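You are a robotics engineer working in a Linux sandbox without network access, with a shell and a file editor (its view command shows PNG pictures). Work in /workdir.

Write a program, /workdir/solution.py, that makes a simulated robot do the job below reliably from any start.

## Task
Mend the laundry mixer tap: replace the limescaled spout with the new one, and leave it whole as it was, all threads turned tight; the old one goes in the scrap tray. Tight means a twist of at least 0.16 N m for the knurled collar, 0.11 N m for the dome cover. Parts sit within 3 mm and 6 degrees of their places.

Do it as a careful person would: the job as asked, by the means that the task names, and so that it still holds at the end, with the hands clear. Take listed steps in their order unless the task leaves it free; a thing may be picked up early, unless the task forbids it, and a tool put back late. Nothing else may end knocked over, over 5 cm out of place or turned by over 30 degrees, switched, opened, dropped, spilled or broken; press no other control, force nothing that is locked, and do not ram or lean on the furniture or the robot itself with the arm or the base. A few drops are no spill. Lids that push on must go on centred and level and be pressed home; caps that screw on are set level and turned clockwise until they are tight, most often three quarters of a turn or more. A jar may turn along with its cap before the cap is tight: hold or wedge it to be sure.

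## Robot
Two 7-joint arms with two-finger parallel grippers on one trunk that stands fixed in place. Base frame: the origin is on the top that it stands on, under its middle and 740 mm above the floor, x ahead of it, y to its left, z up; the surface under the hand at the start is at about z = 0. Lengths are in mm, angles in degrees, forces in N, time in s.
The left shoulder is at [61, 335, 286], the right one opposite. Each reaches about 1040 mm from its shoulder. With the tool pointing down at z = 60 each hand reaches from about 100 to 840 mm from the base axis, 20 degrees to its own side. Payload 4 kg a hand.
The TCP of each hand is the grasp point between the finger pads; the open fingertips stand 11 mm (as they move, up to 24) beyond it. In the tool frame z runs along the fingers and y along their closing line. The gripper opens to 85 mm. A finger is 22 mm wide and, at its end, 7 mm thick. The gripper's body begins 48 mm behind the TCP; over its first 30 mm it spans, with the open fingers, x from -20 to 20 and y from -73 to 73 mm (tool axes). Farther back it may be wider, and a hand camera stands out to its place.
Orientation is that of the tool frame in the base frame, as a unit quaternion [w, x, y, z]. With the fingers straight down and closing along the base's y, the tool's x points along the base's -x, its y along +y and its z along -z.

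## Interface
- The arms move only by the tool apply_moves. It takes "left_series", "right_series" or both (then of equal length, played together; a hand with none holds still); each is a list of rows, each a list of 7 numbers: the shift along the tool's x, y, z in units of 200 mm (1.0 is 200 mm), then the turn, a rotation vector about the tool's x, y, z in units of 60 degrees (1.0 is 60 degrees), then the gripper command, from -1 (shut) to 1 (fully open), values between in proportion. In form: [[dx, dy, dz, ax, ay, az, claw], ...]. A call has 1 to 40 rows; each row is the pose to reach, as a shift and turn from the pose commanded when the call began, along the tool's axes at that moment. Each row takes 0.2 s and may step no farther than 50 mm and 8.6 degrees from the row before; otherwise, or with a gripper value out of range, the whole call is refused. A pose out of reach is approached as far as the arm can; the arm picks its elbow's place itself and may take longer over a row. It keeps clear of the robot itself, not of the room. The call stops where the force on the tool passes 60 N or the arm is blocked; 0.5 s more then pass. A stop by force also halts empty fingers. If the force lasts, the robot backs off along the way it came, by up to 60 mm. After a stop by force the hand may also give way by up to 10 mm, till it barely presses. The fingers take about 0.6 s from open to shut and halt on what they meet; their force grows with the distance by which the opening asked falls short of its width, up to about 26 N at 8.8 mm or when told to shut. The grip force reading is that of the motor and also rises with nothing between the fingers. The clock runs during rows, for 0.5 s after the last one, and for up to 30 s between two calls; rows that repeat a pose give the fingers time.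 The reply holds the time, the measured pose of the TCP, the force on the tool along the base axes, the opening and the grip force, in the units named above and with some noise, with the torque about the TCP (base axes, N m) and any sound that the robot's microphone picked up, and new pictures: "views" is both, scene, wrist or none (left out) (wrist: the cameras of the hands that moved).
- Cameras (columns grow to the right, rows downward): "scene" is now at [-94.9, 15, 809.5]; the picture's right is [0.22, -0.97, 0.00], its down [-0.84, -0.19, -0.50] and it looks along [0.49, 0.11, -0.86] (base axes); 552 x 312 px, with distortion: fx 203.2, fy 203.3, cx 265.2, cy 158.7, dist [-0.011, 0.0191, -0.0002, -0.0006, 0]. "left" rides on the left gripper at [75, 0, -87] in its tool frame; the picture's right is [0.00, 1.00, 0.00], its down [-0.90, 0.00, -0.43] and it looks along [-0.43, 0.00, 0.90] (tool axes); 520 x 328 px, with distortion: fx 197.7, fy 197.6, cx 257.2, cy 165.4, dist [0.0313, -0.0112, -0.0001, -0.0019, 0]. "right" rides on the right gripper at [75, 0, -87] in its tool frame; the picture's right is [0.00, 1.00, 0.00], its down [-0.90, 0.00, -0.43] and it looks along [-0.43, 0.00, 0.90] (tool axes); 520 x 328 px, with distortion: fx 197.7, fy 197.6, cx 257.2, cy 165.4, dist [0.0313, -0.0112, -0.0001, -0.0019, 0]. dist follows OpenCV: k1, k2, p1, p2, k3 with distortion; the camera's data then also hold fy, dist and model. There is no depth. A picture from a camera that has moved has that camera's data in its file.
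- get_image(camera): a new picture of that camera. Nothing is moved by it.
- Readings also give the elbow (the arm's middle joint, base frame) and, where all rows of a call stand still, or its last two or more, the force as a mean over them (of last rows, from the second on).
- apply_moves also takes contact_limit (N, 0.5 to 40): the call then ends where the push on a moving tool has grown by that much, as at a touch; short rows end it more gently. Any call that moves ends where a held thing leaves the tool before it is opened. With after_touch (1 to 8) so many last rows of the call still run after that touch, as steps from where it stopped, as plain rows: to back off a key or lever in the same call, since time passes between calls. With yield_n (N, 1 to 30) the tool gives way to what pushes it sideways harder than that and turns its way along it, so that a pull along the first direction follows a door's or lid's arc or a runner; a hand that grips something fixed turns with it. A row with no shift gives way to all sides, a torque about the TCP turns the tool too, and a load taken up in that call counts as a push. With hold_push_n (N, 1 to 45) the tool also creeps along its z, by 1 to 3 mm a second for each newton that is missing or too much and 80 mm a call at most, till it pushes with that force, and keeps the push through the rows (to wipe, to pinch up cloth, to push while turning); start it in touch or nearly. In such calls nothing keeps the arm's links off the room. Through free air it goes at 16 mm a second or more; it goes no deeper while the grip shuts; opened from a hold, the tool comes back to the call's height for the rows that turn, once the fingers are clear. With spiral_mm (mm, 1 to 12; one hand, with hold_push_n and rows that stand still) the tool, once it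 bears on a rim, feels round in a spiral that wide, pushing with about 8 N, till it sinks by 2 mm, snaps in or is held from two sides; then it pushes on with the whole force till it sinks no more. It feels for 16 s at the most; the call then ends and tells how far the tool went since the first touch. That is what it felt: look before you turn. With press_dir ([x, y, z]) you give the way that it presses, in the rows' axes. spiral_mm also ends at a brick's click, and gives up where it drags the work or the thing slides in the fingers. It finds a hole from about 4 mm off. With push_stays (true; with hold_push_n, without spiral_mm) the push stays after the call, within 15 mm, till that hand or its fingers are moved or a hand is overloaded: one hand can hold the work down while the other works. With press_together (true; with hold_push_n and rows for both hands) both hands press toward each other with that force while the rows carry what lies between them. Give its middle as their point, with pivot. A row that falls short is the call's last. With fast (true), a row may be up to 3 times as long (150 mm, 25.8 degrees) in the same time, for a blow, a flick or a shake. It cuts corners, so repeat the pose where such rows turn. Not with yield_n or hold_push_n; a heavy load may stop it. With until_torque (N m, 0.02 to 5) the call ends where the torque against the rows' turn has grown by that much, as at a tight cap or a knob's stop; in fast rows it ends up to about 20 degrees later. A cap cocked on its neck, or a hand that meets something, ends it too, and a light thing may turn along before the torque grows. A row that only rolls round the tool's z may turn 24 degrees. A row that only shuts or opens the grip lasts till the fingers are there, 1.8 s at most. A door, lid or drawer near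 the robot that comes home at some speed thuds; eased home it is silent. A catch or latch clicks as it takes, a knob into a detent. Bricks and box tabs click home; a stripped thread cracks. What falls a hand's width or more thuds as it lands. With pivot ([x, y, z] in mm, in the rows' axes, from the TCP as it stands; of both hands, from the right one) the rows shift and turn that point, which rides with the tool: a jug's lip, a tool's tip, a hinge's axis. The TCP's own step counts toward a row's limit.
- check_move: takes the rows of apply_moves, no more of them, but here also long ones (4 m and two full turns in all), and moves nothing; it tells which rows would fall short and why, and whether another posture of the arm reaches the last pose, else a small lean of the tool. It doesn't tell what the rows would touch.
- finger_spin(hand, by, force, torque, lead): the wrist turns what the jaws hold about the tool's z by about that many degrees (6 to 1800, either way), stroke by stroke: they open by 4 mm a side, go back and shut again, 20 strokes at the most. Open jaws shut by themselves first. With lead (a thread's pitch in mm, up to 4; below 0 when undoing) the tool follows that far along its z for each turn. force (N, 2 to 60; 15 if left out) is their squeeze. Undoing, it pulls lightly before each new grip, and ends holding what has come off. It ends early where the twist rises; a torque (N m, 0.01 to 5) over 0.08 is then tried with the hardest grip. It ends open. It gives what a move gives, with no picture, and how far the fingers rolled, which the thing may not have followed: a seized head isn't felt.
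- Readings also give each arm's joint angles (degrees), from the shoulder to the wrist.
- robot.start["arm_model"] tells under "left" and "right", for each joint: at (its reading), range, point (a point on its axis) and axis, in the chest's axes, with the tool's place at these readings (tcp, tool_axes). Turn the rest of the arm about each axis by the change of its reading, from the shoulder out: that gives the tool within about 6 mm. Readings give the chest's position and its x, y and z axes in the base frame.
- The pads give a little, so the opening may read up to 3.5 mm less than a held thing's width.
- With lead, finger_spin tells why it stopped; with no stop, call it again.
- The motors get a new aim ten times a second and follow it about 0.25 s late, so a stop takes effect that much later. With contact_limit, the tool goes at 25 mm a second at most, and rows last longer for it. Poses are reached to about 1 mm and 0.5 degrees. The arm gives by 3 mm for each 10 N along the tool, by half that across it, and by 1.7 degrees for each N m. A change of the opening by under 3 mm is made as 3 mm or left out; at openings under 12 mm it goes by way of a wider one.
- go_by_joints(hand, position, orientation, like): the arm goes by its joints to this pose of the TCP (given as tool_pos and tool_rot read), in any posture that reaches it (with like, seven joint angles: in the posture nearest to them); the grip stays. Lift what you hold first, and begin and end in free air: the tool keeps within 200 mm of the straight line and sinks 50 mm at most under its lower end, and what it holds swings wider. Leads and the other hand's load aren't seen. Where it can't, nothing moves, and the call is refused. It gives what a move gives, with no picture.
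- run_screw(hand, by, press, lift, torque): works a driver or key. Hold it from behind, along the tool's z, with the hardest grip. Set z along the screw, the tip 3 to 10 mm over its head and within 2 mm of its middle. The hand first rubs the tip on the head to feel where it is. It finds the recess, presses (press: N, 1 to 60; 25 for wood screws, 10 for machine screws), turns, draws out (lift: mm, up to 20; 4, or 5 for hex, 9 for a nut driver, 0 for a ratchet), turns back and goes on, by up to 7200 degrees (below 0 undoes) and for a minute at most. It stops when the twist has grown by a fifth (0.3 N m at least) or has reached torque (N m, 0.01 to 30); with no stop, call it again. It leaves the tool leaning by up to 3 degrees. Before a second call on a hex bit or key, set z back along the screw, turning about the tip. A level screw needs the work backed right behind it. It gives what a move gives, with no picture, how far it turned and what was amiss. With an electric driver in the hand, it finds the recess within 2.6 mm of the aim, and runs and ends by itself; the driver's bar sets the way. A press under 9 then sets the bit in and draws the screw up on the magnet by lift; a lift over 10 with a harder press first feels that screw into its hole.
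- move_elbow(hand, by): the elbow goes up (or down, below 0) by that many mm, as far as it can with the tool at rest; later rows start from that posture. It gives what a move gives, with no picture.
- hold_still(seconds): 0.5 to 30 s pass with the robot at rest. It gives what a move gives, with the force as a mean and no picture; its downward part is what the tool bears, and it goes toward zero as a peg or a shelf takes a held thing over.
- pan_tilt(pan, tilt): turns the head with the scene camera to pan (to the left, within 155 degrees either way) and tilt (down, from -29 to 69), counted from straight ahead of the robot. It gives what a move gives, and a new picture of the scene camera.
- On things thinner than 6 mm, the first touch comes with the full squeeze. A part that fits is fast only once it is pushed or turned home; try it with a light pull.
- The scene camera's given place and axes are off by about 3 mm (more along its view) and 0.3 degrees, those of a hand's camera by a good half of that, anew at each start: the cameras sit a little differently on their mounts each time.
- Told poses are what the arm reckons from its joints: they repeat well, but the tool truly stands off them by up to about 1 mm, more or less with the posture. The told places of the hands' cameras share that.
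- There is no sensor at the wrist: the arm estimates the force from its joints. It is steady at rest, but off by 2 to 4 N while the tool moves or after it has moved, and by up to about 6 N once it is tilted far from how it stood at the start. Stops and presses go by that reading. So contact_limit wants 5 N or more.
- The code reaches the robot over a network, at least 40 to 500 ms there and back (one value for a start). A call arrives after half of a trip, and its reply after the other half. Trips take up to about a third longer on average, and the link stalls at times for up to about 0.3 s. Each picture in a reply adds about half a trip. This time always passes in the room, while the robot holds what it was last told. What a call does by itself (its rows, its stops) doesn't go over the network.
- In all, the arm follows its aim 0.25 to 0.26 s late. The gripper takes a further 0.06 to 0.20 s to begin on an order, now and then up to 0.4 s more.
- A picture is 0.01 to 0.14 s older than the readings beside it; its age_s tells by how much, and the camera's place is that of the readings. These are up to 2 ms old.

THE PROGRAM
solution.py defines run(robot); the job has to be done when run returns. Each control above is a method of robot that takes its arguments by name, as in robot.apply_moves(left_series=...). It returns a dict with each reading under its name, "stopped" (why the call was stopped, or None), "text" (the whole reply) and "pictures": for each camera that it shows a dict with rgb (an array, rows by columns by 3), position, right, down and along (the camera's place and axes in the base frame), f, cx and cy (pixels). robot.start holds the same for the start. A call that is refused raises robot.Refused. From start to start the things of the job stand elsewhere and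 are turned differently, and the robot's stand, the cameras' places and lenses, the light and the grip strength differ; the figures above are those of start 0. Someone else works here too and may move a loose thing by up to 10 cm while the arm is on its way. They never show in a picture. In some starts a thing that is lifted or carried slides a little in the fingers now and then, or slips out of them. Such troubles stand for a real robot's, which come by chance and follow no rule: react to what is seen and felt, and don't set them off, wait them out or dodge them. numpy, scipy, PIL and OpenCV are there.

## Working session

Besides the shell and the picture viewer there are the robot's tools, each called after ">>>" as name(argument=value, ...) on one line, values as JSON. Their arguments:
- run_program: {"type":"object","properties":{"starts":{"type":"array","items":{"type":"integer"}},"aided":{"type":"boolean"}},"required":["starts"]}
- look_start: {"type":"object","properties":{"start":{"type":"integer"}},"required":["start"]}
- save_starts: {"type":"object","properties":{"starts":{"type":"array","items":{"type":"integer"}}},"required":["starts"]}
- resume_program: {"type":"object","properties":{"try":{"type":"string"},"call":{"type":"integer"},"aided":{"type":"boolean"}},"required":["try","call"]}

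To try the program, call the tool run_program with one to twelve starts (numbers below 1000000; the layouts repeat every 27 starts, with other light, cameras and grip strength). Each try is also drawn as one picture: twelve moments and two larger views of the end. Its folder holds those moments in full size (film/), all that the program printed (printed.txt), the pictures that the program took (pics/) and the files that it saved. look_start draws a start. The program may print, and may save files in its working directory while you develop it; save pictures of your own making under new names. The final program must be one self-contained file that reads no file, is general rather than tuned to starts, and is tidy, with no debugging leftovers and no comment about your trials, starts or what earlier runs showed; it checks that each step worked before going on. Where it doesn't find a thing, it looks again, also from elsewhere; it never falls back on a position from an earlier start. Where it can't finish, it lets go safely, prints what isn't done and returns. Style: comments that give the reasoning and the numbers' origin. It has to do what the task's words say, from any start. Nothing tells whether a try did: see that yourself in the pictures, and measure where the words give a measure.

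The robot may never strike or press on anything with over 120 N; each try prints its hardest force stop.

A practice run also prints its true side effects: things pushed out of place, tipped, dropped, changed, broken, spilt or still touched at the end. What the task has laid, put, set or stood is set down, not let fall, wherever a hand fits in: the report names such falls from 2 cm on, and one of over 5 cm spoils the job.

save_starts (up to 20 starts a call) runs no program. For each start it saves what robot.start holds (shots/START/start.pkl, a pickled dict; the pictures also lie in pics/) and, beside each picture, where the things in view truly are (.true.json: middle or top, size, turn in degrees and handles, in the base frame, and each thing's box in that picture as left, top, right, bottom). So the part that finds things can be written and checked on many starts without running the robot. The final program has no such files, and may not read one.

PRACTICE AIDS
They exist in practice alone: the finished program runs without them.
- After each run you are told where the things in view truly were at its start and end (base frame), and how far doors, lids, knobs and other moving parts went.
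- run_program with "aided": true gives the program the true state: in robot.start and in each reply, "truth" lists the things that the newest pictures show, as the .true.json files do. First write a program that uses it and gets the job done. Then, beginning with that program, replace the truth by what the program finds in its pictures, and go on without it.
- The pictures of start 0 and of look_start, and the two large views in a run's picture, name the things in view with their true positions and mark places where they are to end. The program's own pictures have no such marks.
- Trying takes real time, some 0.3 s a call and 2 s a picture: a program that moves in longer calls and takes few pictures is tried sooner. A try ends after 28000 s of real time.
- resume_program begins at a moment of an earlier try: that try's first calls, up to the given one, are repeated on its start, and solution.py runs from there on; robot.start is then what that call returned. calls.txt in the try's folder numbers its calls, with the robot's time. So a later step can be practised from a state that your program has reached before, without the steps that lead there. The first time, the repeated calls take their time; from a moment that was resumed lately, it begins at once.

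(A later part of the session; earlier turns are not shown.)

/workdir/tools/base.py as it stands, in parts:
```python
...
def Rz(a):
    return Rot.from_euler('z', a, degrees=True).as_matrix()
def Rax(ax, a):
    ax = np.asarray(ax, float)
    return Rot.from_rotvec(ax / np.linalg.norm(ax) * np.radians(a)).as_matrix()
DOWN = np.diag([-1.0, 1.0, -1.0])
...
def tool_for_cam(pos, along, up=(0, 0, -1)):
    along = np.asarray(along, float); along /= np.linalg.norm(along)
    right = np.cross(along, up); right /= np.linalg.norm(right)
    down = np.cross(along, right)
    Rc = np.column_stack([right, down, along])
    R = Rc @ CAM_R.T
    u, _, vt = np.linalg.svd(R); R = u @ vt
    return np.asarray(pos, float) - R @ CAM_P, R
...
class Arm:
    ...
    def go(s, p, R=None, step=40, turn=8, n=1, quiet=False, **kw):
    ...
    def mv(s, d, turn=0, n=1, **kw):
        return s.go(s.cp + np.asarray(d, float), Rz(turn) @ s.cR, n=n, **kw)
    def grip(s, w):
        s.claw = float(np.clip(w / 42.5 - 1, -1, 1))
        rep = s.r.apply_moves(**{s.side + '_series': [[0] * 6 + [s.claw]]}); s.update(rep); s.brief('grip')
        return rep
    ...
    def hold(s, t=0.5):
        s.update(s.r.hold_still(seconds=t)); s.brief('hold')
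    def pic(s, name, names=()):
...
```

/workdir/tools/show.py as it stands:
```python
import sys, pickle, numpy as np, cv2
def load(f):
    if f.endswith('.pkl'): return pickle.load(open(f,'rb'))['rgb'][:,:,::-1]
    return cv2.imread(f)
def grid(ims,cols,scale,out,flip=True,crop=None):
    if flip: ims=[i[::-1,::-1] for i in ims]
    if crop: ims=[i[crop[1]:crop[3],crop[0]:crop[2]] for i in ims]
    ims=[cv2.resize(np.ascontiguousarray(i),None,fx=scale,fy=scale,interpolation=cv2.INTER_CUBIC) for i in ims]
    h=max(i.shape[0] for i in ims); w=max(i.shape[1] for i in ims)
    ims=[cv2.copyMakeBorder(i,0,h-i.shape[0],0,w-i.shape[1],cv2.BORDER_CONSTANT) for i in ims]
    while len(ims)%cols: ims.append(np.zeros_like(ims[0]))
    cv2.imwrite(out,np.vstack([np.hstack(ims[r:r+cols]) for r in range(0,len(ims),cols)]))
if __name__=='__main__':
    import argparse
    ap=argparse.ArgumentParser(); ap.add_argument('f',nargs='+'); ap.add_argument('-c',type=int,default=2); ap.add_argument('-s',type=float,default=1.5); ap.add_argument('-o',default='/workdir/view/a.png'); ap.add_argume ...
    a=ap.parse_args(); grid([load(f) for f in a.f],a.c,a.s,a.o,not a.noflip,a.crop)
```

```bash
cd /workdir; tools/lg | cut -c1-200 | grep -v 'p [0-9.-]* [0-9.-]* 2[56][0-9]'; d=$(ls -d runs/* | tail -1); tail -1 $d/calls.txt; python3 tools/show.py $d/{e1,e2,c0,c1,c5,c6,g0,g2,g5,g6,g7,s0}.pkl -c 4 -s 2.5 --crop 170 70 350 240
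```

```text
r go t190 p 420.3 -0.8 224.0 F -1.1 0.4 -0.4 M -0.04 -0.24 -0.02 w 48.0 g 25.9 yaw 67.8 tilt 0.4 0.7 J7 165
   TRUE dome cover [420.0, -1.0, 209.0] -84.0 1 [199.0, 218.0]
   TRUE dome cover [419.0, 0.0, 245.0] -151.0 1 [236.0, 255.0]
r go t198 p 330.3 149.6 40.6 F -0.3 0.3 -0.7 M -0.01 -0.26 0.06 w 48.0 g 26.1 yaw 0.2 tilt -0.1 0.3 J7 85
r go t200 p 330.2 150.1 25.1 F 0.3 -0.3 -0.2 M 0.02 -0.06 0.03 w 48.0 g 26.5 yaw 0.1 tilt -0.1 0.3 J7 84 stopped in row 10 (right hand): the force on the tool changed by as much as was asked; the comm
r grip t201 p 330.1 150.2 25.1 F 0.0 0.0 -0.9 M 0.01 -0.03 0.04 w 62.0 g 0.1 yaw 0.2 tilt -0.1 0.3 J7 84
r go t203 p 329.3 150.7 99.0 F -0.5 1.4 0.4 M -0.19 -0.19 -0.06 w 62.0 g 0.0 yaw 0.2 tilt 0.2 -0.1 J7 87
   TRUE dome cover [329.0, 150.0, 9.0] -151.0 0 [0.0, 18.0]
r go t207 p 418.5 0.5 230.0 F 0.5 2.8 -0.3 M -0.36 -0.03 -0.02 w 62.0 g 0.0 yaw 0.2 tilt 0.1 -0.1 J7 107
r go t209 p 419.7 0.5 162.9 F 0.7 0.4 0.2 M -0.08 0.03 0.05 w 62.0 g 0.1 yaw -59.9 tilt -0.0 -0.3 J7 52
   TRUE knurled collar [420.0, 0.0, 145.0] -90.0 0 [139.0, 151.0]
r spin {'by': -180, 'lead': -1.5, 'force': 30, 'torque': 0.5} t235 p 421.2 -0.5 163.7 F 0.9 1.9 -1.3 M -0.27 0.01 -0.05 w 70.8 g 0.1 yaw -59.6 tilt 0.5 -0.1 J7 55 fingers rolled: -180.0 strokes: 3
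   TRUE glide ring [419.0, 0.0, 135.0] -88.0 1 [130.0, 139.0]
   TRUE knurled collar [420.0, 0.0, 145.0] 90.0 0 [139.0, 151.0]
r spin {'by': -360, 'lead': -1.5, 'force': 20} t276 p 421.1 -0.5 165.1 F 2.4 -0.1 -0.3 M 0.01 0.20 0.13 w 70.8 g 0.1 yaw -58.9 tilt 1.0 -0.1 J7 58 fingers rolled: -360.0 strokes: 4
   TRUE glide ring [419.0, 0.0, 135.0] -88.0 1 [130.0, 139.0]
   TRUE knurled collar [420.0, 0.0, 147.0] 90.0 0 [141.0, 153.0]
r spin {'by': -360, 'lead': -1.5, 'force': 20} t318 p 421.1 -0.9 166.6 F 0.9 2.7 -1.8 M -0.40 0.18 0.00 w 70.8 g 0.0 yaw -58.3 tilt 1.5 0.2 J7 60 fingers rolled: -360.0 strokes: 4
   TRUE glide ring [419.0, 0.0, 135.0] -88.0 1 [130.0, 139.0]
   TRUE knurled collar [420.0, 0.0, 148.0] 90.0 0 [142.0, 154.0]
r spin {'by': -360, 'lead': -1.5, 'force': 20} t367 p 420.7 -0.6 168.2 F 0.4 2.3 -1.1 M -0.29 -0.09 0.06 w 71.2 g 0.0 yaw -119.1 tilt 2.1 -0.2 J7 8 fingers rolled: -360.0 strokes: 5
   TRUE glide ring [419.0, 0.0, 135.0] -88.0 1 [130.0, 139.0]
   TRUE knurled collar [420.0, 0.0, 149.0] 42.0 0 [143.0, 155.0]
r spin {'by': -360, 'lead': -1.5, 'force': 20} t404 p 420.2 0.5 172.1 F -0.3 1.4 -1.6 M -0.20 -0.09 0.02 w 69.6 g 0.0 yaw 58.3 tilt 2.0 -0.3 J7 160 fingers rolled: -360.0 strokes: 4
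   TRUE glide ring [419.0, 0.0, 135.0] -88.0 1 [130.0, 139.0]
   TRUE knurled collar [420.0, 0.0, 149.0] 42.0 0 [143.0, 155.0]
r go t407 p 419.9 0.3 232.2 F 0.6 1.5 -2.0 M -0.23 -0.04 0.01 w 69.6 g 0.1 yaw 58.3 tilt 2.0 -0.3 J7 164
   TRUE knurled collar [420.0, 0.0, 149.0] 42.0 0 [143.0, 155.0]
   TRUE knurled collar [420.0, 0.0, 149.0] 42.0 0 [143.0, 155.0]
r go t414 p 179.8 -80.3 39.9 F -0.2 1.1 0.0 M -0.09 -0.15 0.05 w 69.6 g 0.1 yaw -0.0 tilt -0.3 0.0 J7 66
r go t417 p 179.2 -80.5 19.8 F 0.2 2.6 -1.0 M -0.43 -0.12 -0.11 w 69.6 g 0.1 yaw -0.0 tilt -0.3 0.0 J7 61
r grip t418 p 180.4 -80.5 19.7 F -0.4 2.2 -0.9 M -0.42 -0.22 -0.03 w 62.4 g 0.1 yaw -0.0 tilt -0.3 0.0 J7 61
r go t419 p 180.4 -80.6 100.1 F 2.0 0.7 -1.4 M -0.13 0.13 -0.01 w 62.4 g 0.0 yaw 0.1 tilt -0.0 0.1 J7 80
   TRUE knurled collar [420.0, 0.0, 149.0] 42.0 0 [143.0, 155.0]
r go t424 p 419.8 -0.0 230.9 F 0.3 1.2 -0.3 M -0.17 -0.14 0.10 w 62.4 g 0.0 yaw 0.2 tilt 0.1 0.0 J7 113
r go t428 p 419.5 -0.1 153.6 F 0.5 0.1 0.4 M -0.05 0.07 0.02 w 62.4 g 0.0 yaw 0.2 tilt 0.0 0.0 J7 109
   TRUE glide ring [419.0, 0.0, 135.0] -88.0 1 [130.0, 139.0]
r grip t429 p 419.7 -0.2 154.0 F 0.6 0.1 0.4 M -0.05 0.06 0.01 w 50.0 g 25.7 yaw 0.1 tilt 0.1 0.0 J7 109
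   TRUE glide ring [419.0, 0.0, 135.0] -88.0 1 [130.0, 139.0]
r go t430 p 419.6 -0.2 156.4 F 0.6 0.5 0.0 M -0.17 0.06 -0.08 w 50.0 g 25.7 yaw 0.1 tilt 0.1 0.0 J7 109
r go t431 p 419.6 0.0 158.6 F 0.6 1.6 -3.1 M -0.16 0.01 -0.19 w 50.0 g 25.3 yaw 0.2 tilt -0.1 -0.0 J7 110
r go t432 p 419.7 -0.4 162.6 F -0.2 1.2 -1.0 M -0.19 -0.12 -0.04 w 50.0 g 26.0 yaw 0.1 tilt 0.1 0.0 J7 110
r go t433 p 419.8 -0.6 165.7 F -0.1 0.8 -0.7 M -0.08 -0.17 -0.03 w 50.0 g 25.9 yaw 0.1 tilt 0.0 0.0 J7 110
r go t434 p 419.8 -0.4 169.1 F 0.6 1.1 -0.8 M -0.17 -0.07 -0.07 w 50.0 g 26.4 yaw 0.1 tilt 0.1 0.0 J7 110
   TRUE glide ring [419.0, 0.0, 149.0] -88.0 0 [145.0, 154.0]
   TRUE limescaled spout [342.0, -2.0, 117.0] -88.0 1 [77.0, 158.0]
r go t438 p 419.7 -0.1 228.5 F -2.0 1.9 -2.7 M -0.35 -0.49 0.09 w 50.0 g 25.9 yaw 0.2 tilt 0.1 0.0 J7 113
   TRUE glide ring [420.0, 0.0, 209.0] -88.0 0 [205.0, 213.0]
   TRUE glide ring [419.0, 0.0, 241.0] -88.0 0 [236.0, 245.0]
r go t444 p 200.3 219.9 40.6 F -1.5 -0.3 -1.6 M 0.01 -0.33 -0.01 w 50.0 g 26.0 yaw 0.2 tilt -0.1 0.1 J7 78
r go t447 p 200.5 219.3 24.5 F -0.4 -0.4 0.0 M -0.10 -0.18 -0.10 w 50.0 g 25.9 yaw 0.2 tilt -0.2 0.1 J7 77 stopped in row 10 (right hand): the force on the tool changed by as much as was asked; the co
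r grip t448 p 200.5 219.2 24.4 F -0.4 -0.6 -0.4 M -0.04 -0.19 -0.11 w 62.0 g 0.1 yaw 0.2 tilt -0.2 0.1 J7 77
r go t450 p 199.4 220.2 99.6 F 0.6 1.4 0.2 M -0.18 0.04 -0.02 w 62.0 g 0.0 yaw -0.2 tilt 0.3 -0.1 J7 79
   TRUE glide ring [200.0, 218.0, 4.0] -88.0 0 [0.0, 8.0]
   TRUE glide ring [200.0, 218.0, 4.0] -88.0 0 [0.0, 8.0]
r go t454 p 418.1 0.0 230.1 F 1.0 1.0 -0.2 M -0.25 -0.07 0.11 w 62.0 g 0.1 yaw -0.1 tilt 0.1 -0.0 J7 114
170 454.4 s get_image
```

View /workdir/view/a.png

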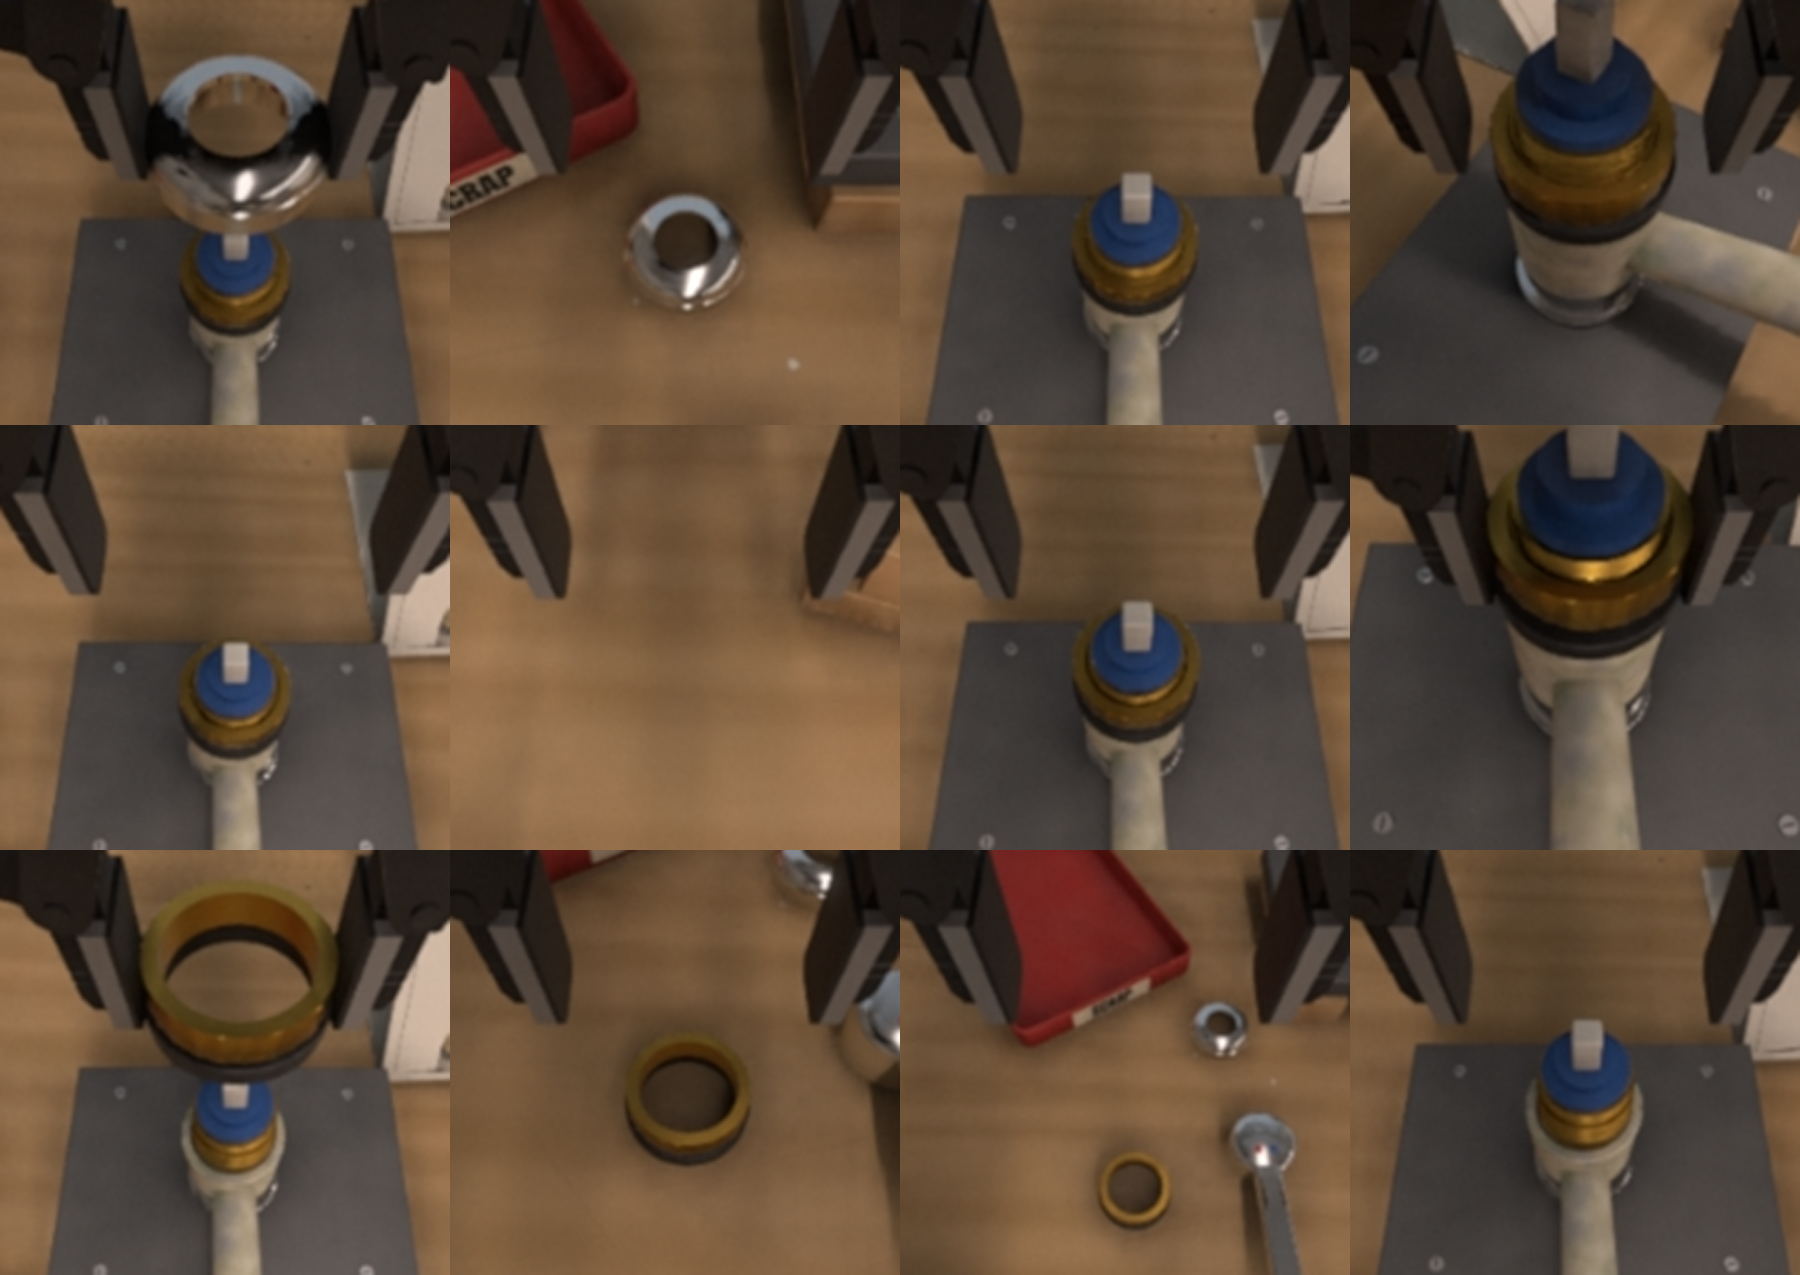

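```bash
cd /workdir; cat > exp1.py <<'E'
def run(robot):
    a = Arm(robot, 'right'); b = Arm(robot, 'left')
    a.go([420, 0, 240], DOWN); a.grip(0); a.mv([0,0,-40], n=20, contact_limit=5)
    a.go([420, 0, 240], DOWN); a.grip(62); a.go([420, 0, 160]); a.mv([0,0,-30], n=20, contact_limit=5)
    a.go([420, 0, 260], DOWN)
    # hand seen from the other hand
    a.go([420, 0, 330], DOWN)
    p, R = tool_for_cam([420, 260, 420], [0, -1, -0.5]); b.go(p, R); b.pic('hand_side')
    a.go([420, 0, 330], Rz(-90) @ DOWN); b.pic('hand_front')
    b.go([300, 350, 420], DOWN)
    R = Rax([0,1,0], -28) @ Rz(-179) @ DOWN
    a.go([420, 0, 300], Rz(-179) @ DOWN); a.go([420, 0, 300], R)
    z = R[:, 2]
    g = np.array([420, 0, 112.]) - z * 8
    a.go(g + [0, 0, 90]); a.pic('p0'); a.go(g, contact_limit=6); a.pic('p1', ['lime']); a.grip(0); a.pic('p2', ['lime'])
    for k in range(12): a.mv([0,0,3])
    a.pic('p3', ['lime'])
    for k in range(8): a.mv([0,0,10], n=3)
    a.pic('p4', ['lime']); a.mv([0,0,30]); a.hold(1); a.pic('p5', ['lime'])
E
cat tools/base.py exp1.py > solution.py
```

```text
(no output)
```

>>> resume_program(try="009_start0", call=170, aided=true)

```text
start 0: the program ran to its end; ended at 519 s after 47 calls; force stops 0; side effects: mixer old spout is still touched; picture: runs/010_start0/film.png
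truly, at the start (base frame, mm): new spout middle [301.0, -201.0, 59.0], turned -109.0 degrees; glide ring middle [419.0, 0.0, 134.0], turned -90.0 degrees; knurled collar middle [420.0, 0.0, 145.0], turned -90.0 degrees; dome cover middle [420.0, 0.0, 160.0], turned -90.0 degrees; tap handle middle [382.0, 0.0, 190.0], turned -90.0 degrees; limescaled spout middle [341.0, 0.0, 117.0], turned -90.0 degrees; mixer scrap top [467.0, 304.0, 4.0], turned -59.0 degrees; spout stand middle [311.0, -204.0, 24.0], turned -109.0 degrees; leaflet middle [610.0, -319.0, 133.0], turned -88.0 degrees
truly, at the end (base frame, mm): new spout middle [301.0, -201.0, 59.0], turned -109.0 degrees; glide ring middle [200.0, 218.0, 4.0], turned -88.0 degrees; knurled collar middle [200.0, 218.0, 14.0], turned 42.0 degrees; dome cover middle [329.0, 150.0, 9.0], turned -151.0 degrees; tap handle middle [192.0, 130.0, 20.0], turned -90.0 degrees; limescaled spout middle [392.0, -2.0, 166.0], turned -89.0 degrees; mixer scrap top [467.0, 304.0, 4.0], turned -59.0 degrees; spout stand middle [311.0, -204.0, 24.0], turned -109.0 degrees; scrap tray middle [467.0, 304.0, 14.0], turned -59.0 degrees; leaflet middle [610.0, -319.0, 133.0], turned -88.0 degrees
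```

```bash
cd /workdir; tools/lg 150; d=$(ls -d runs/* | tail -1); tail -1 $d/calls.txt; python3 tools/show.py $d/{hand_side,hand_front,p0,p2,p4,p5}.pkl -c 3 -s 1.7 --crop 100 0 420 328
```

```text
r go t455 p 419.6 0.2 240.1 F 1.0 1.0 -1.3 M -0.23 -0.17 -0.08 w 62.0 g 0.0 yaw -0.2 tilt 0.2 -0.1 J7 115
r grip t457 p 419.7 0.4 240.7 F 1.0 0.5 -1.7 M -0.11 -0.14 -0.05 w 0.0 g 20.2 yaw -0.2 tilt 0.2 -0.1 J7 115
r go t461 p 420.4 -0.1 212.9 F 0.0 -0.6 1.2 M 0.12 -0.12 0.00 w 0.0 g 20.2 yaw -0.2 tilt 0.2 -0.2 J7 113 stopped in row 16 (right hand): the force on 
r go t462 p 419.8 -0.1 240.2 F 1.1 0.4 -0.8 M -0.03 0.01 -0.08 w 0.0 g 20.4 yaw 0.2 tilt -0.1 0.3 J7 115
r grip t463 p 419.6 0.2 239.6 F 0.9 0.3 -0.8 M -0.02 0.01 -0.08 w 62.4 g 0.0 yaw 0.2 tilt -0.2 0.2 J7 115
r go t465 p 419.6 0.2 160.4 F 2.9 -0.6 -0.4 M 0.01 0.37 -0.02 w 62.4 g 0.1 yaw 0.2 tilt -0.2 0.3 J7 111
r go t469 p 419.4 0.1 140.7 F 1.7 -0.8 1.0 M 0.11 0.11 -0.05 w 62.4 g 0.1 yaw 0.2 tilt -0.2 0.3 J7 110 stopped in row 16 (right hand): the force on th
r go t470 p 420.1 0.4 260.3 F 1.4 1.0 -1.7 M -0.20 0.01 -0.01 w 62.4 g 0.1 yaw 0.2 tilt 0.2 0.0 J7 116
r go t472 p 419.5 1.1 330.0 F 1.2 2.4 -0.2 M -0.44 0.03 -0.04 w 62.4 g 0.1 yaw 0.2 tilt 0.2 0.0 J7 118
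l go t475 p 420.0 147.3 396.5 F 0.4 0.9 0.4 M 0.03 0.08 0.06 w 84.8 g 0.0 yaw -90.0 tilt 0.1 -35.1 J7 175
r go t478 p 420.3 1.2 330.1 F 0.7 0.4 -1.2 M -0.05 0.01 0.00 w 62.4 g 0.1 yaw -90.2 tilt -0.1 -0.4 J7 37
l go t482 p 300.0 350.0 419.8 F -0.9 -1.4 0.9 M 0.16 0.00 0.03 w 84.8 g 0.1 yaw -0.0 tilt 0.2 0.0 J7 132
r go t485 p 419.5 0.6 300.2 F 0.4 1.6 -1.9 M -0.29 -0.16 0.02 w 62.4 g 0.1 yaw -179.1 tilt -0.0 0.1 J7 -45
r go t486 p 420.0 1.0 300.2 F 1.1 1.3 0.4 M -0.22 0.03 -0.08 w 62.4 g 0.0 yaw -179.1 tilt 26.9 -0.2 J7 -72
r go t488 p 415.9 0.7 208.6 F 0.8 1.1 -1.8 M -0.23 -0.13 0.02 w 62.4 g 0.0 yaw -179.1 tilt 26.9 -0.2 J7 -84
r go t492 p 416.0 -0.1 118.6 F 1.1 -0.2 -0.8 M -0.04 0.00 0.12 w 62.4 g 0.2 yaw -179.2 tilt 26.7 -0.2 J7 -99
   TRUE limescaled spout [342.0, -2.0, 117.0] -88.0 1 [77.0, 158.0]
r grip t494 p 416.0 -0.0 118.9 F 0.1 -1.2 -0.5 M 0.05 -0.13 0.17 w 48.0 g 25.6 yaw -179.0 tilt 26.8 0.1 J7 -100
   TRUE limescaled spout [342.0, -2.0, 117.0] -88.0 1 [76.0, 158.0]
r go t496 p 416.2 -0.4 120.3 F 0.6 -1.5 -6.2 M 0.16 -0.11 0.11 w 48.0 g 25.2 yaw -178.8 tilt 26.8 -0.1 J7 -99
r go t496 p 416.3 -0.2 123.7 F 0.8 -2.6 -6.6 M 0.12 -0.08 -0.02 w 48.0 g 25.4 yaw -178.8 tilt 26.7 -0.1 J7 -98
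r go t497 p 416.1 -0.1 126.9 F 0.3 -1.6 -5.2 M 0.01 0.03 0.08 w 48.0 g 26.0 yaw -178.9 tilt 26.7 -0.0 J7 -98
r go t498 p 416.0 -0.2 129.7 F -0.1 -1.1 -6.8 M 0.04 -0.13 0.02 w 48.0 g 25.6 yaw -178.7 tilt 26.8 -0.2 J7 -97
r go t499 p 416.1 -0.2 130.9 F -2.0 -2.0 -8.2 M 0.06 -0.08 0.05 w 48.0 g 25.5 yaw -178.7 tilt 26.7 -0.2 J7 -97
r go t500 p 416.1 -0.1 135.9 F -1.0 -2.3 -6.3 M 0.09 -0.11 0.03 w 48.0 g 26.1 yaw -178.8 tilt 26.8 -0.1 J7 -96
r go t501 p 416.0 -0.2 137.8 F -2.4 -2.7 -8.4 M -0.03 -0.14 -0.04 w 48.0 g 25.5 yaw -178.7 tilt 26.7 -0.2 J7 -95
r go t502 p 416.2 0.1 141.0 F -1.8 -3.0 -7.2 M 0.05 -0.05 -0.05 w 48.0 g 25.9 yaw -178.7 tilt 26.8 -0.2 J7 -95
r go t502 p 416.2 -0.1 144.1 F -1.8 -2.1 -6.8 M -0.09 -0.03 -0.20 w 48.0 g 25.9 yaw -178.7 tilt 26.8 -0.2 J7 -94
r go t503 p 415.9 0.2 146.0 F -1.8 -2.1 -7.7 M -0.05 -0.11 -0.15 w 48.0 g 25.4 yaw -178.7 tilt 26.8 -0.3 J7 -94
r go t504 p 415.9 0.0 148.5 F -1.7 -2.4 -7.8 M -0.05 -0.06 -0.21 w 48.0 g 25.9 yaw -178.7 tilt 26.7 -0.2 J7 -93
r go t505 p 415.7 -0.0 152.0 F -1.9 -3.5 -8.4 M 0.22 -0.13 -0.08 w 48.0 g 25.1 yaw -178.9 tilt 26.7 -0.2 J7 -93
   TRUE limescaled spout [340.0, -2.0, 147.0] -88.0 4 [102.0, 192.0]
r go t507 p 415.0 0.2 162.8 F -3.6 -3.4 -5.9 M 0.01 -0.09 -0.08 w 48.0 g 25.6 yaw -178.7 tilt 26.8 -0.2 J7 -91
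r go t508 p 414.0 -0.2 172.6 F -5.5 -2.4 -6.2 M -0.03 -0.11 -0.17 w 48.0 g 25.9 yaw -178.6 tilt 26.7 -0.2 J7 -89
r go t509 p 412.4 1.2 181.7 F -7.1 -2.9 -7.8 M 0.04 0.17 -0.11 w 48.0 g 25.8 yaw -178.5 tilt 26.6 -0.3 J7 -88
r go t510 p 411.7 1.3 191.9 F -9.1 -0.7 -7.4 M -0.22 0.06 -0.23 w 48.0 g 25.8 yaw -178.5 tilt 26.5 -0.1 J7 -86
r go t512 p 411.0 1.0 201.5 F -9.2 -0.5 -6.4 M -0.21 0.24 -0.17 w 48.0 g 25.5 yaw -178.5 tilt 26.4 -0.1 J7 -84
r go t513 p 413.9 1.7 213.6 F -5.5 0.7 -4.5 M -0.16 0.12 -0.06 w 48.0 g 25.7 yaw -178.7 tilt 26.8 0.2 J7 -83
r go t514 p 412.5 1.4 222.4 F -5.6 -0.8 -6.3 M -0.08 0.38 -0.11 w 48.0 g 26.0 yaw -178.7 tilt 26.5 -0.1 J7 -81
r go t516 p 412.8 1.1 231.6 F -6.0 -1.1 -6.3 M -0.15 0.26 -0.16 w 48.0 g 25.9 yaw -178.6 tilt 26.6 -0.2 J7 -80
   TRUE limescaled spout [350.0, -2.0, 161.0] -89.0 52 [57.0, 266.0]
r go t517 p 417.2 0.2 265.1 F 2.2 1.2 -4.8 M -0.13 -0.18 -0.10 w 48.0 g 25.5 yaw -178.8 tilt 27.1 -0.1 J7 -76
r hold t518 p 416.0 1.2 264.4 F 2.3 1.2 -4.6 M -0.12 0.01 -0.10 w 48.0 g 25.2 yaw -178.7 tilt 27.1 0.1 J7 -77
   TRUE limescaled spout [392.0, -2.0, 166.0] -89.0 86 [61.0, 271.0]
217 518.6 s get_image
```

View /workdir/view/a.png

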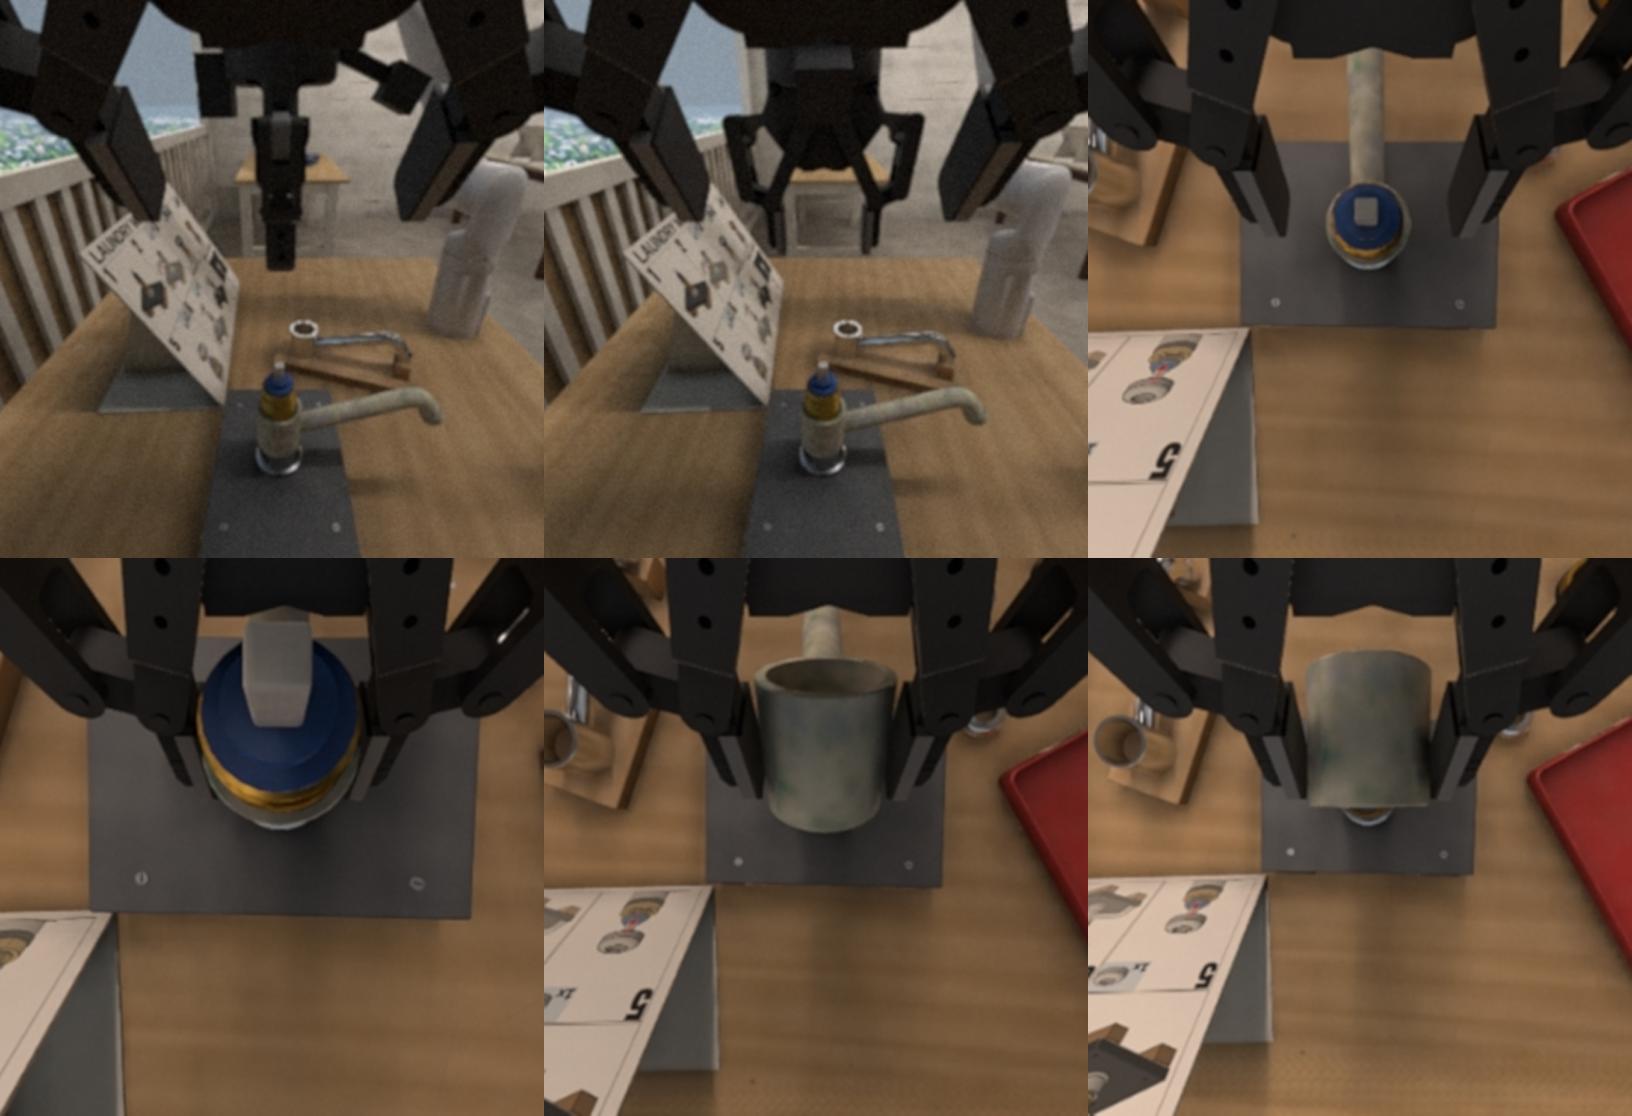

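```bash
cd /workdir; cat > tools/geo.py <<'E'
import numpy as np, cv2, pickle
def project(pic,P):
    P=np.asarray(P,float)-pic['position']
    z=P@pic['along']; x=(P@pic['right'])/z; y=(P@pic['down'])/z
    k1,k2,p1,p2,k3=pic['dist']; r2=np.minimum(x*x+y*y,3); f=1+k1*r2+k2*r2*r2
    u=x*f+2*p1*x*y+p2*(r2+2*x*x); v=y*f+p1*(r2+2*y*y)+2*p2*x*y
    return np.stack([u*pic['f']+pic['cx'],v*pic['fy']+pic['cy']],-1)
def ortho(pic,o,ex,ey,xr,yr,s,grid=10,lab=20):
    xs=np.arange(xr[0],xr[1],1/s); ys=np.arange(yr[1],yr[0],-1/s)
    X,Y=np.meshgrid(xs,ys)
    uv=project(pic,np.array(o)+X[...,None]*np.array(ex)+Y[...,None]*np.array(ey)).astype(np.float32)
    im=cv2.remap(pic['rgb'][:,:,::-1].copy(),uv[...,0],uv[...,1],cv2.INTER_CUBIC)
    if grid:
        for x in range(int(np.ceil(xr[0]/grid))*grid,int(xr[1]),grid):
            for y in range(int(np.ceil(yr[0]/grid))*grid,int(yr[1]),grid):
                cv2.circle(im,(int(round((x-xr[0])*s)),int(round((yr[1]-y)*s))),1,(0,255,0),-1)
            if x%lab==0: cv2.putText(im,str(x),(int((x-xr[0])*s)-8,12),0,0.4,(0,255,255))
        for y in range(int(np.ceil(yr[0]/grid))*grid,int(yr[1]),grid):
            if y%lab==0: cv2.putText(im,str(y),(0,int((yr[1]-y)*s)+4),0,0.4,(0,255,255))
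    return im
L=lambda f: pickle.load(open(f,'rb'))
E
cat > exp1.py <<'E'
def run(robot):
    a = Arm(robot, 'right'); b = Arm(robot, 'left')
    a.go([330, -300, 400], DOWN)
    # old spout off by its tube
    b.go([360, 0, 260], DOWN); b.grip(50)
    r = 65
    b.go([420 - r, -1, 135], contact_limit=6); b.hold(1); b.grip(0); b.pic('q0', ['lime'])
    for k in range(6): b.mv([0,0,10], n=3); b.pic('q1', ['lime'])
    b.mv([0,0,70], n=8); b.hold(1); b.pic('q2', ['lime'])
    b.go([467, 304, 265], Rz(31) @ DOWN, step=25); b.pic('q3', ['lime'])
    b.go([467, 304, 90]); b.mv([0,0,-60], n=20, contact_limit=6); b.pic('q4', ['lime'])
    b.grip(26); b.pic('q5', ['lime']); b.grip(32); b.pic('q6', ['lime']); b.grip(45); b.pic('q7', ['lime']); b.grip(70); b.pic('q8', ['lime']); b.mv([0,0,150]); b.pic('q9', ['lime'])
    b.go([420, 200, 300], DOWN); b.grip(85)
    p, R = tool_for_cam([420, 120, 175], [0, -1, -0.1]); b.go(p + [0, 60, 60], R); b.go(p, R); b.pic('post_side')
    b.go(p + [0, 60, 100], R)
    p, R = tool_for_cam([330, 0, 140], [0, -1, -0.35]); b.go(p + [0, 0, 200], R); b.go(p + [-60, 0, 100], R); b.pic('new_side')
E
cat tools/base.py exp1.py > solution.py
python3 -c "
import sys; sys.path.insert(0,'tools')
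from geo import *
a=ortho(L('runs/010_start0/hand_side.pkl'),[420,0,0],[-1,0,0],[0,0,1],(-50,210),(40,220),4)
b=ortho(L('runs/005_start0/t6.pkl'),[420,0,0],[-1,0,0],[0,0,1],(-50,210),(40,220),4)
cv2.imwrite('view/a.png',np.vstack([a,b]))
"
```

```text
(no output)
```

View /workdir/view/a.png

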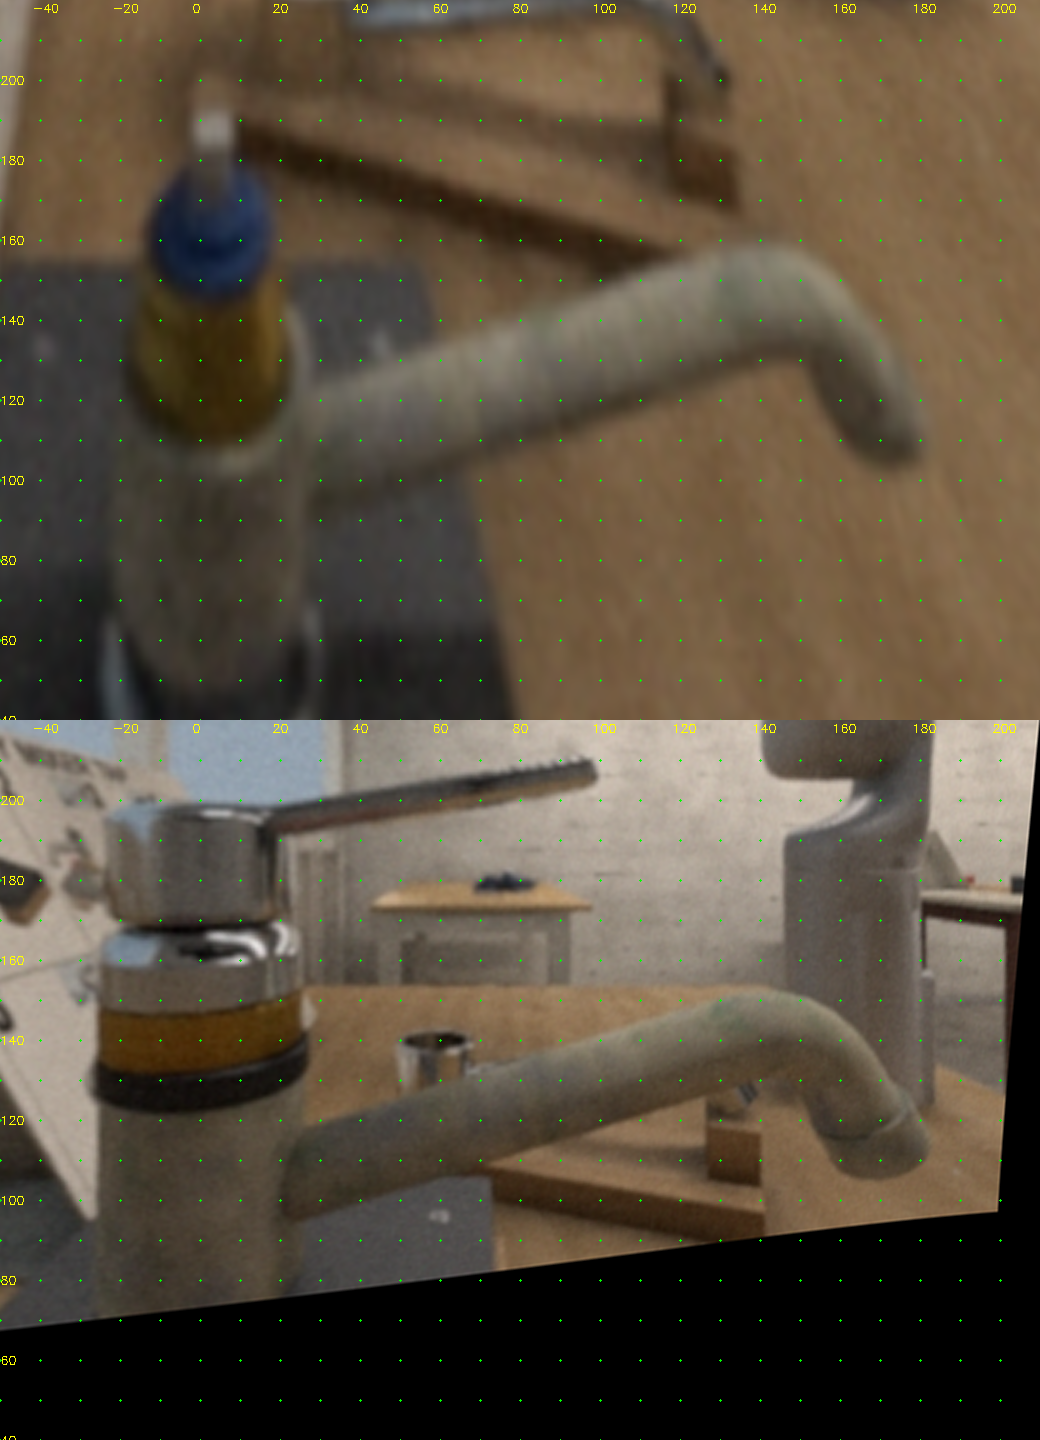

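```bash
cd /workdir; sed -i 's/420 - r, -1, 135/420 - r, -1, 127/' exp1.py; cat tools/base.py exp1.py > solution.py
```

```text
(no output)
```

>>> resume_program(try="009_start0", call=170, aided=true)

```text
start 0: the program ran to its end; ended at 517 s after 46 calls; force stops 0; side effects: none; picture: runs/011_start0/film.png
truly, at the start (base frame, mm): new spout middle [301.0, -201.0, 59.0], turned -109.0 degrees; glide ring middle [419.0, 0.0, 134.0], turned -90.0 degrees; knurled collar middle [420.0, 0.0, 145.0], turned -90.0 degrees; dome cover middle [420.0, 0.0, 160.0], turned -90.0 degrees; tap handle middle [382.0, 0.0, 190.0], turned -90.0 degrees; limescaled spout middle [341.0, 0.0, 117.0], turned -90.0 degrees; mixer scrap top [467.0, 304.0, 4.0], turned -59.0 degrees; spout stand middle [311.0, -204.0, 24.0], turned -109.0 degrees; leaflet middle [610.0, -319.0, 133.0], turned -88.0 degrees
truly, at the end (base frame, mm): new spout middle [301.0, -201.0, 59.0], turned -109.0 degrees; glide ring middle [200.0, 218.0, 4.0], turned -88.0 degrees; knurled collar middle [200.0, 218.0, 14.0], turned 42.0 degrees; dome cover middle [329.0, 150.0, 9.0], turned -151.0 degrees; tap handle middle [192.0, 130.0, 20.0], turned -90.0 degrees; limescaled spout middle [454.0, 297.0, 31.0], turned -59.0 degrees; mixer scrap top [467.0, 304.0, 4.0], turned -59.0 degrees; spout stand middle [311.0, -204.0, 24.0], turned -109.0 degrees; leaflet middle [610.0, -319.0, 133.0], turned -88.0 degrees
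```

```bash
cd /workdir; tools/lg 120; d=$(ls -d runs/* | tail -1); tail -1 $d/calls.txt; python3 tools/show.py $d/{q0,q2,q4,q9,post_side,new_side}.pkl -c 3 -s 1.7 --crop 100 0 420 328
```

```text
r go t458 p 329.0 -299.6 400.6 F -0.9 2.0 -0.1 M -0.30 -0.24 -0.05 w 62.0 g 0.1 yaw 0.0 tilt 0.3 -0.1 J7 175
l go t461 p 359.8 0.7 259.0 F -0.3 -1.0 -0.2 M 0.09 0.03 0.12 w 84.8 g 0.0 yaw -0.0 tilt 0.1 0.2 J7 135
l grip t463 p 359.8 0.7 259.1 F -0.4 -1.0 -0.1 M 0.10 0.02 0.13 w 50.0 g 0.0 yaw -0.0 tilt 0.1 0.2 J7 135
l go t469 p 354.5 -0.3 125.8 F -1.5 -2.3 1.5 M 0.39 -0.10 0.06 w 50.0 g 0.0 yaw -0.0 tilt 0.0 0.2 J7 135
l hold t471 p 354.6 -0.4 126.3 F -1.4 -2.1 1.4 M 0.35 -0.07 0.07 w 50.0 g 0.0 yaw -0.0 tilt 0.1 0.2 J7 135
l grip t472 p 354.5 -0.7 126.3 F -1.6 -3.3 2.0 M 0.36 -0.16 -0.05 w 20.8 g 26.0 yaw -0.1 tilt 0.1 0.1 J7 135
   TRUE limescaled spout [342.0, 0.0, 117.0] -90.0 1 [76.0, 158.0]
l go t474 p 354.4 -0.2 135.3 F -1.5 -1.6 -2.5 M 0.19 -0.22 -0.06 w 20.8 g 25.5 yaw -0.1 tilt 0.2 0.2 J7 135
   TRUE limescaled spout [342.0, 0.0, 126.0] -90.0 1 [85.0, 167.0]
l go t476 p 354.6 -0.4 146.4 F -1.3 -0.5 -1.1 M 0.04 -0.14 0.01 w 20.8 g 25.4 yaw -0.0 tilt 0.1 0.2 J7 135
   TRUE limescaled spout [342.0, 0.0, 137.0] -90.0 1 [96.0, 178.0]
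l go t477 p 354.4 -0.0 156.4 F -1.0 -1.0 -1.0 M 0.10 -0.12 -0.01 w 20.8 g 25.9 yaw -0.0 tilt 0.1 0.2 J7 135
   TRUE limescaled spout [341.0, 1.0, 147.0] -90.0 1 [106.0, 188.0]
l go t479 p 354.4 0.1 166.5 F -0.7 -0.9 -1.0 M 0.23 0.06 0.04 w 20.8 g 26.0 yaw -0.0 tilt 0.2 0.2 J7 134
   TRUE limescaled spout [341.0, 1.0, 157.0] -90.0 1 [116.0, 198.0]
l go t480 p 354.4 -0.5 176.0 F -0.6 0.1 -0.1 M 0.07 -0.14 0.02 w 20.8 g 25.3 yaw -0.1 tilt 0.1 0.1 J7 135
   TRUE limescaled spout [342.0, 0.0, 167.0] -90.0 1 [126.0, 207.0]
l go t482 p 354.7 -0.0 185.9 F -0.4 -0.9 -2.7 M 0.14 -0.04 -0.02 w 20.8 g 25.2 yaw -0.0 tilt 0.1 0.2 J7 135
   TRUE limescaled spout [342.0, 0.0, 177.0] -90.0 1 [136.0, 218.0]
l go t484 p 354.4 -0.0 256.7 F 1.4 0.3 -1.8 M -0.02 0.29 -0.11 w 20.8 g 26.4 yaw -0.0 tilt 0.1 0.2 J7 134
l hold t486 p 354.5 -0.0 256.3 F 1.5 0.3 -1.7 M -0.03 0.30 -0.10 w 20.8 g 25.7 yaw -0.0 tilt 0.1 0.2 J7 134
   TRUE limescaled spout [342.0, 0.0, 247.0] -90.0 1 [206.0, 288.0]
l go t490 p 467.2 305.7 264.1 F -0.4 -0.9 -2.7 M 0.25 -0.11 0.01 w 20.8 g 26.0 yaw 31.2 tilt 0.0 0.0 J7 153
   TRUE limescaled spout [456.0, 299.0, 255.0] -59.0 1 [214.0, 296.0]
l go t492 p 466.6 304.6 89.8 F -0.1 -0.4 -1.6 M 0.13 0.02 0.10 w 20.8 g 25.6 yaw 31.1 tilt 0.1 0.1 J7 160
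l go t496 p 466.6 304.7 49.4 F -0.3 0.5 -2.3 M 0.01 0.00 0.01 w 20.8 g 26.2 yaw 31.1 tilt 0.1 0.1 J7 156 stopped in row 
   TRUE limescaled spout [455.0, 298.0, 40.0] -59.0 2 [-2.0, 83.0]
l grip t497 p 467.1 304.8 50.1 F -0.3 0.7 0.7 M -0.13 0.00 0.06 w 26.0 g 0.1 yaw 31.1 tilt 0.1 0.0 J7 156
   TRUE limescaled spout [454.0, 297.0, 31.0] -59.0 12 [-28.0, 89.0]
l grip t498 p 466.9 304.8 49.8 F -0.3 0.5 0.6 M -0.09 0.00 0.06 w 32.0 g 0.0 yaw 31.1 tilt 0.1 0.1 J7 156
   TRUE limescaled spout [454.0, 297.0, 31.0] -59.0 12 [-28.0, 89.0]
l grip t499 p 466.9 304.8 49.8 F -0.3 0.6 0.7 M -0.10 0.00 0.06 w 44.8 g 0.1 yaw 31.1 tilt 0.1 0.1 J7 156
   TRUE limescaled spout [454.0, 297.0, 31.0] -59.0 12 [-28.0, 89.0]
l grip t501 p 466.9 304.8 49.8 F -0.4 0.6 0.6 M -0.10 0.00 0.05 w 70.0 g 0.1 yaw 31.1 tilt 0.1 0.1 J7 156
   TRUE limescaled spout [454.0, 297.0, 31.0] -59.0 12 [-28.0, 89.0]
l go t503 p 466.8 304.7 200.8 F -0.5 0.9 2.1 M -0.16 -0.05 -0.01 w 70.0 g 0.0 yaw 31.1 tilt 0.2 0.1 J7 151
   TRUE limescaled spout [454.0, 297.0, 31.0] -59.0 12 [-28.0, 89.0]
l go t505 p 419.9 200.3 301.4 F 0.7 -0.6 1.1 M 0.02 0.23 -0.03 w 70.0 g 0.0 yaw -0.3 tilt -0.1 -0.1 J7 161
l grip t506 p 420.2 200.8 301.2 F 0.6 -0.6 1.1 M 0.01 0.21 -0.01 w 84.8 g 0.0 yaw -0.2 tilt -0.2 -0.1 J7 162
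l go t512 p 418.6 67.0 254.8 F 1.4 -0.7 1.6 M 0.32 0.14 0.01 w 84.8 g 0.0 yaw -89.5 tilt 0.2 -48.9 J7 176
l go t512 p 418.2 67.2 255.2 F 1.3 -0.5 1.8 M 0.31 0.14 0.02 w 84.8 g 0.0 yaw -89.7 tilt 0.1 -48.8 J7 176 left hand out 
l go t514 p 418.3 126.8 355.2 F 0.5 0.2 0.4 M 0.23 0.04 0.10 w 84.8 g 0.1 yaw -89.7 tilt 0.2 -48.8 J7 175
l go t516 p 328.8 -54.9 393.5 F 2.7 0.2 1.4 M 0.10 0.28 -0.21 w 84.8 g 0.0 yaw -89.3 tilt -0.1 -40.5 J7 154
l go t517 p 268.5 -54.0 293.5 F 2.1 -0.9 0.6 M 0.15 0.18 -0.08 w 84.8 g 0.1 yaw -89.3 tilt 0.2 -40.7 J7 138
216 517.3 s get_image
```

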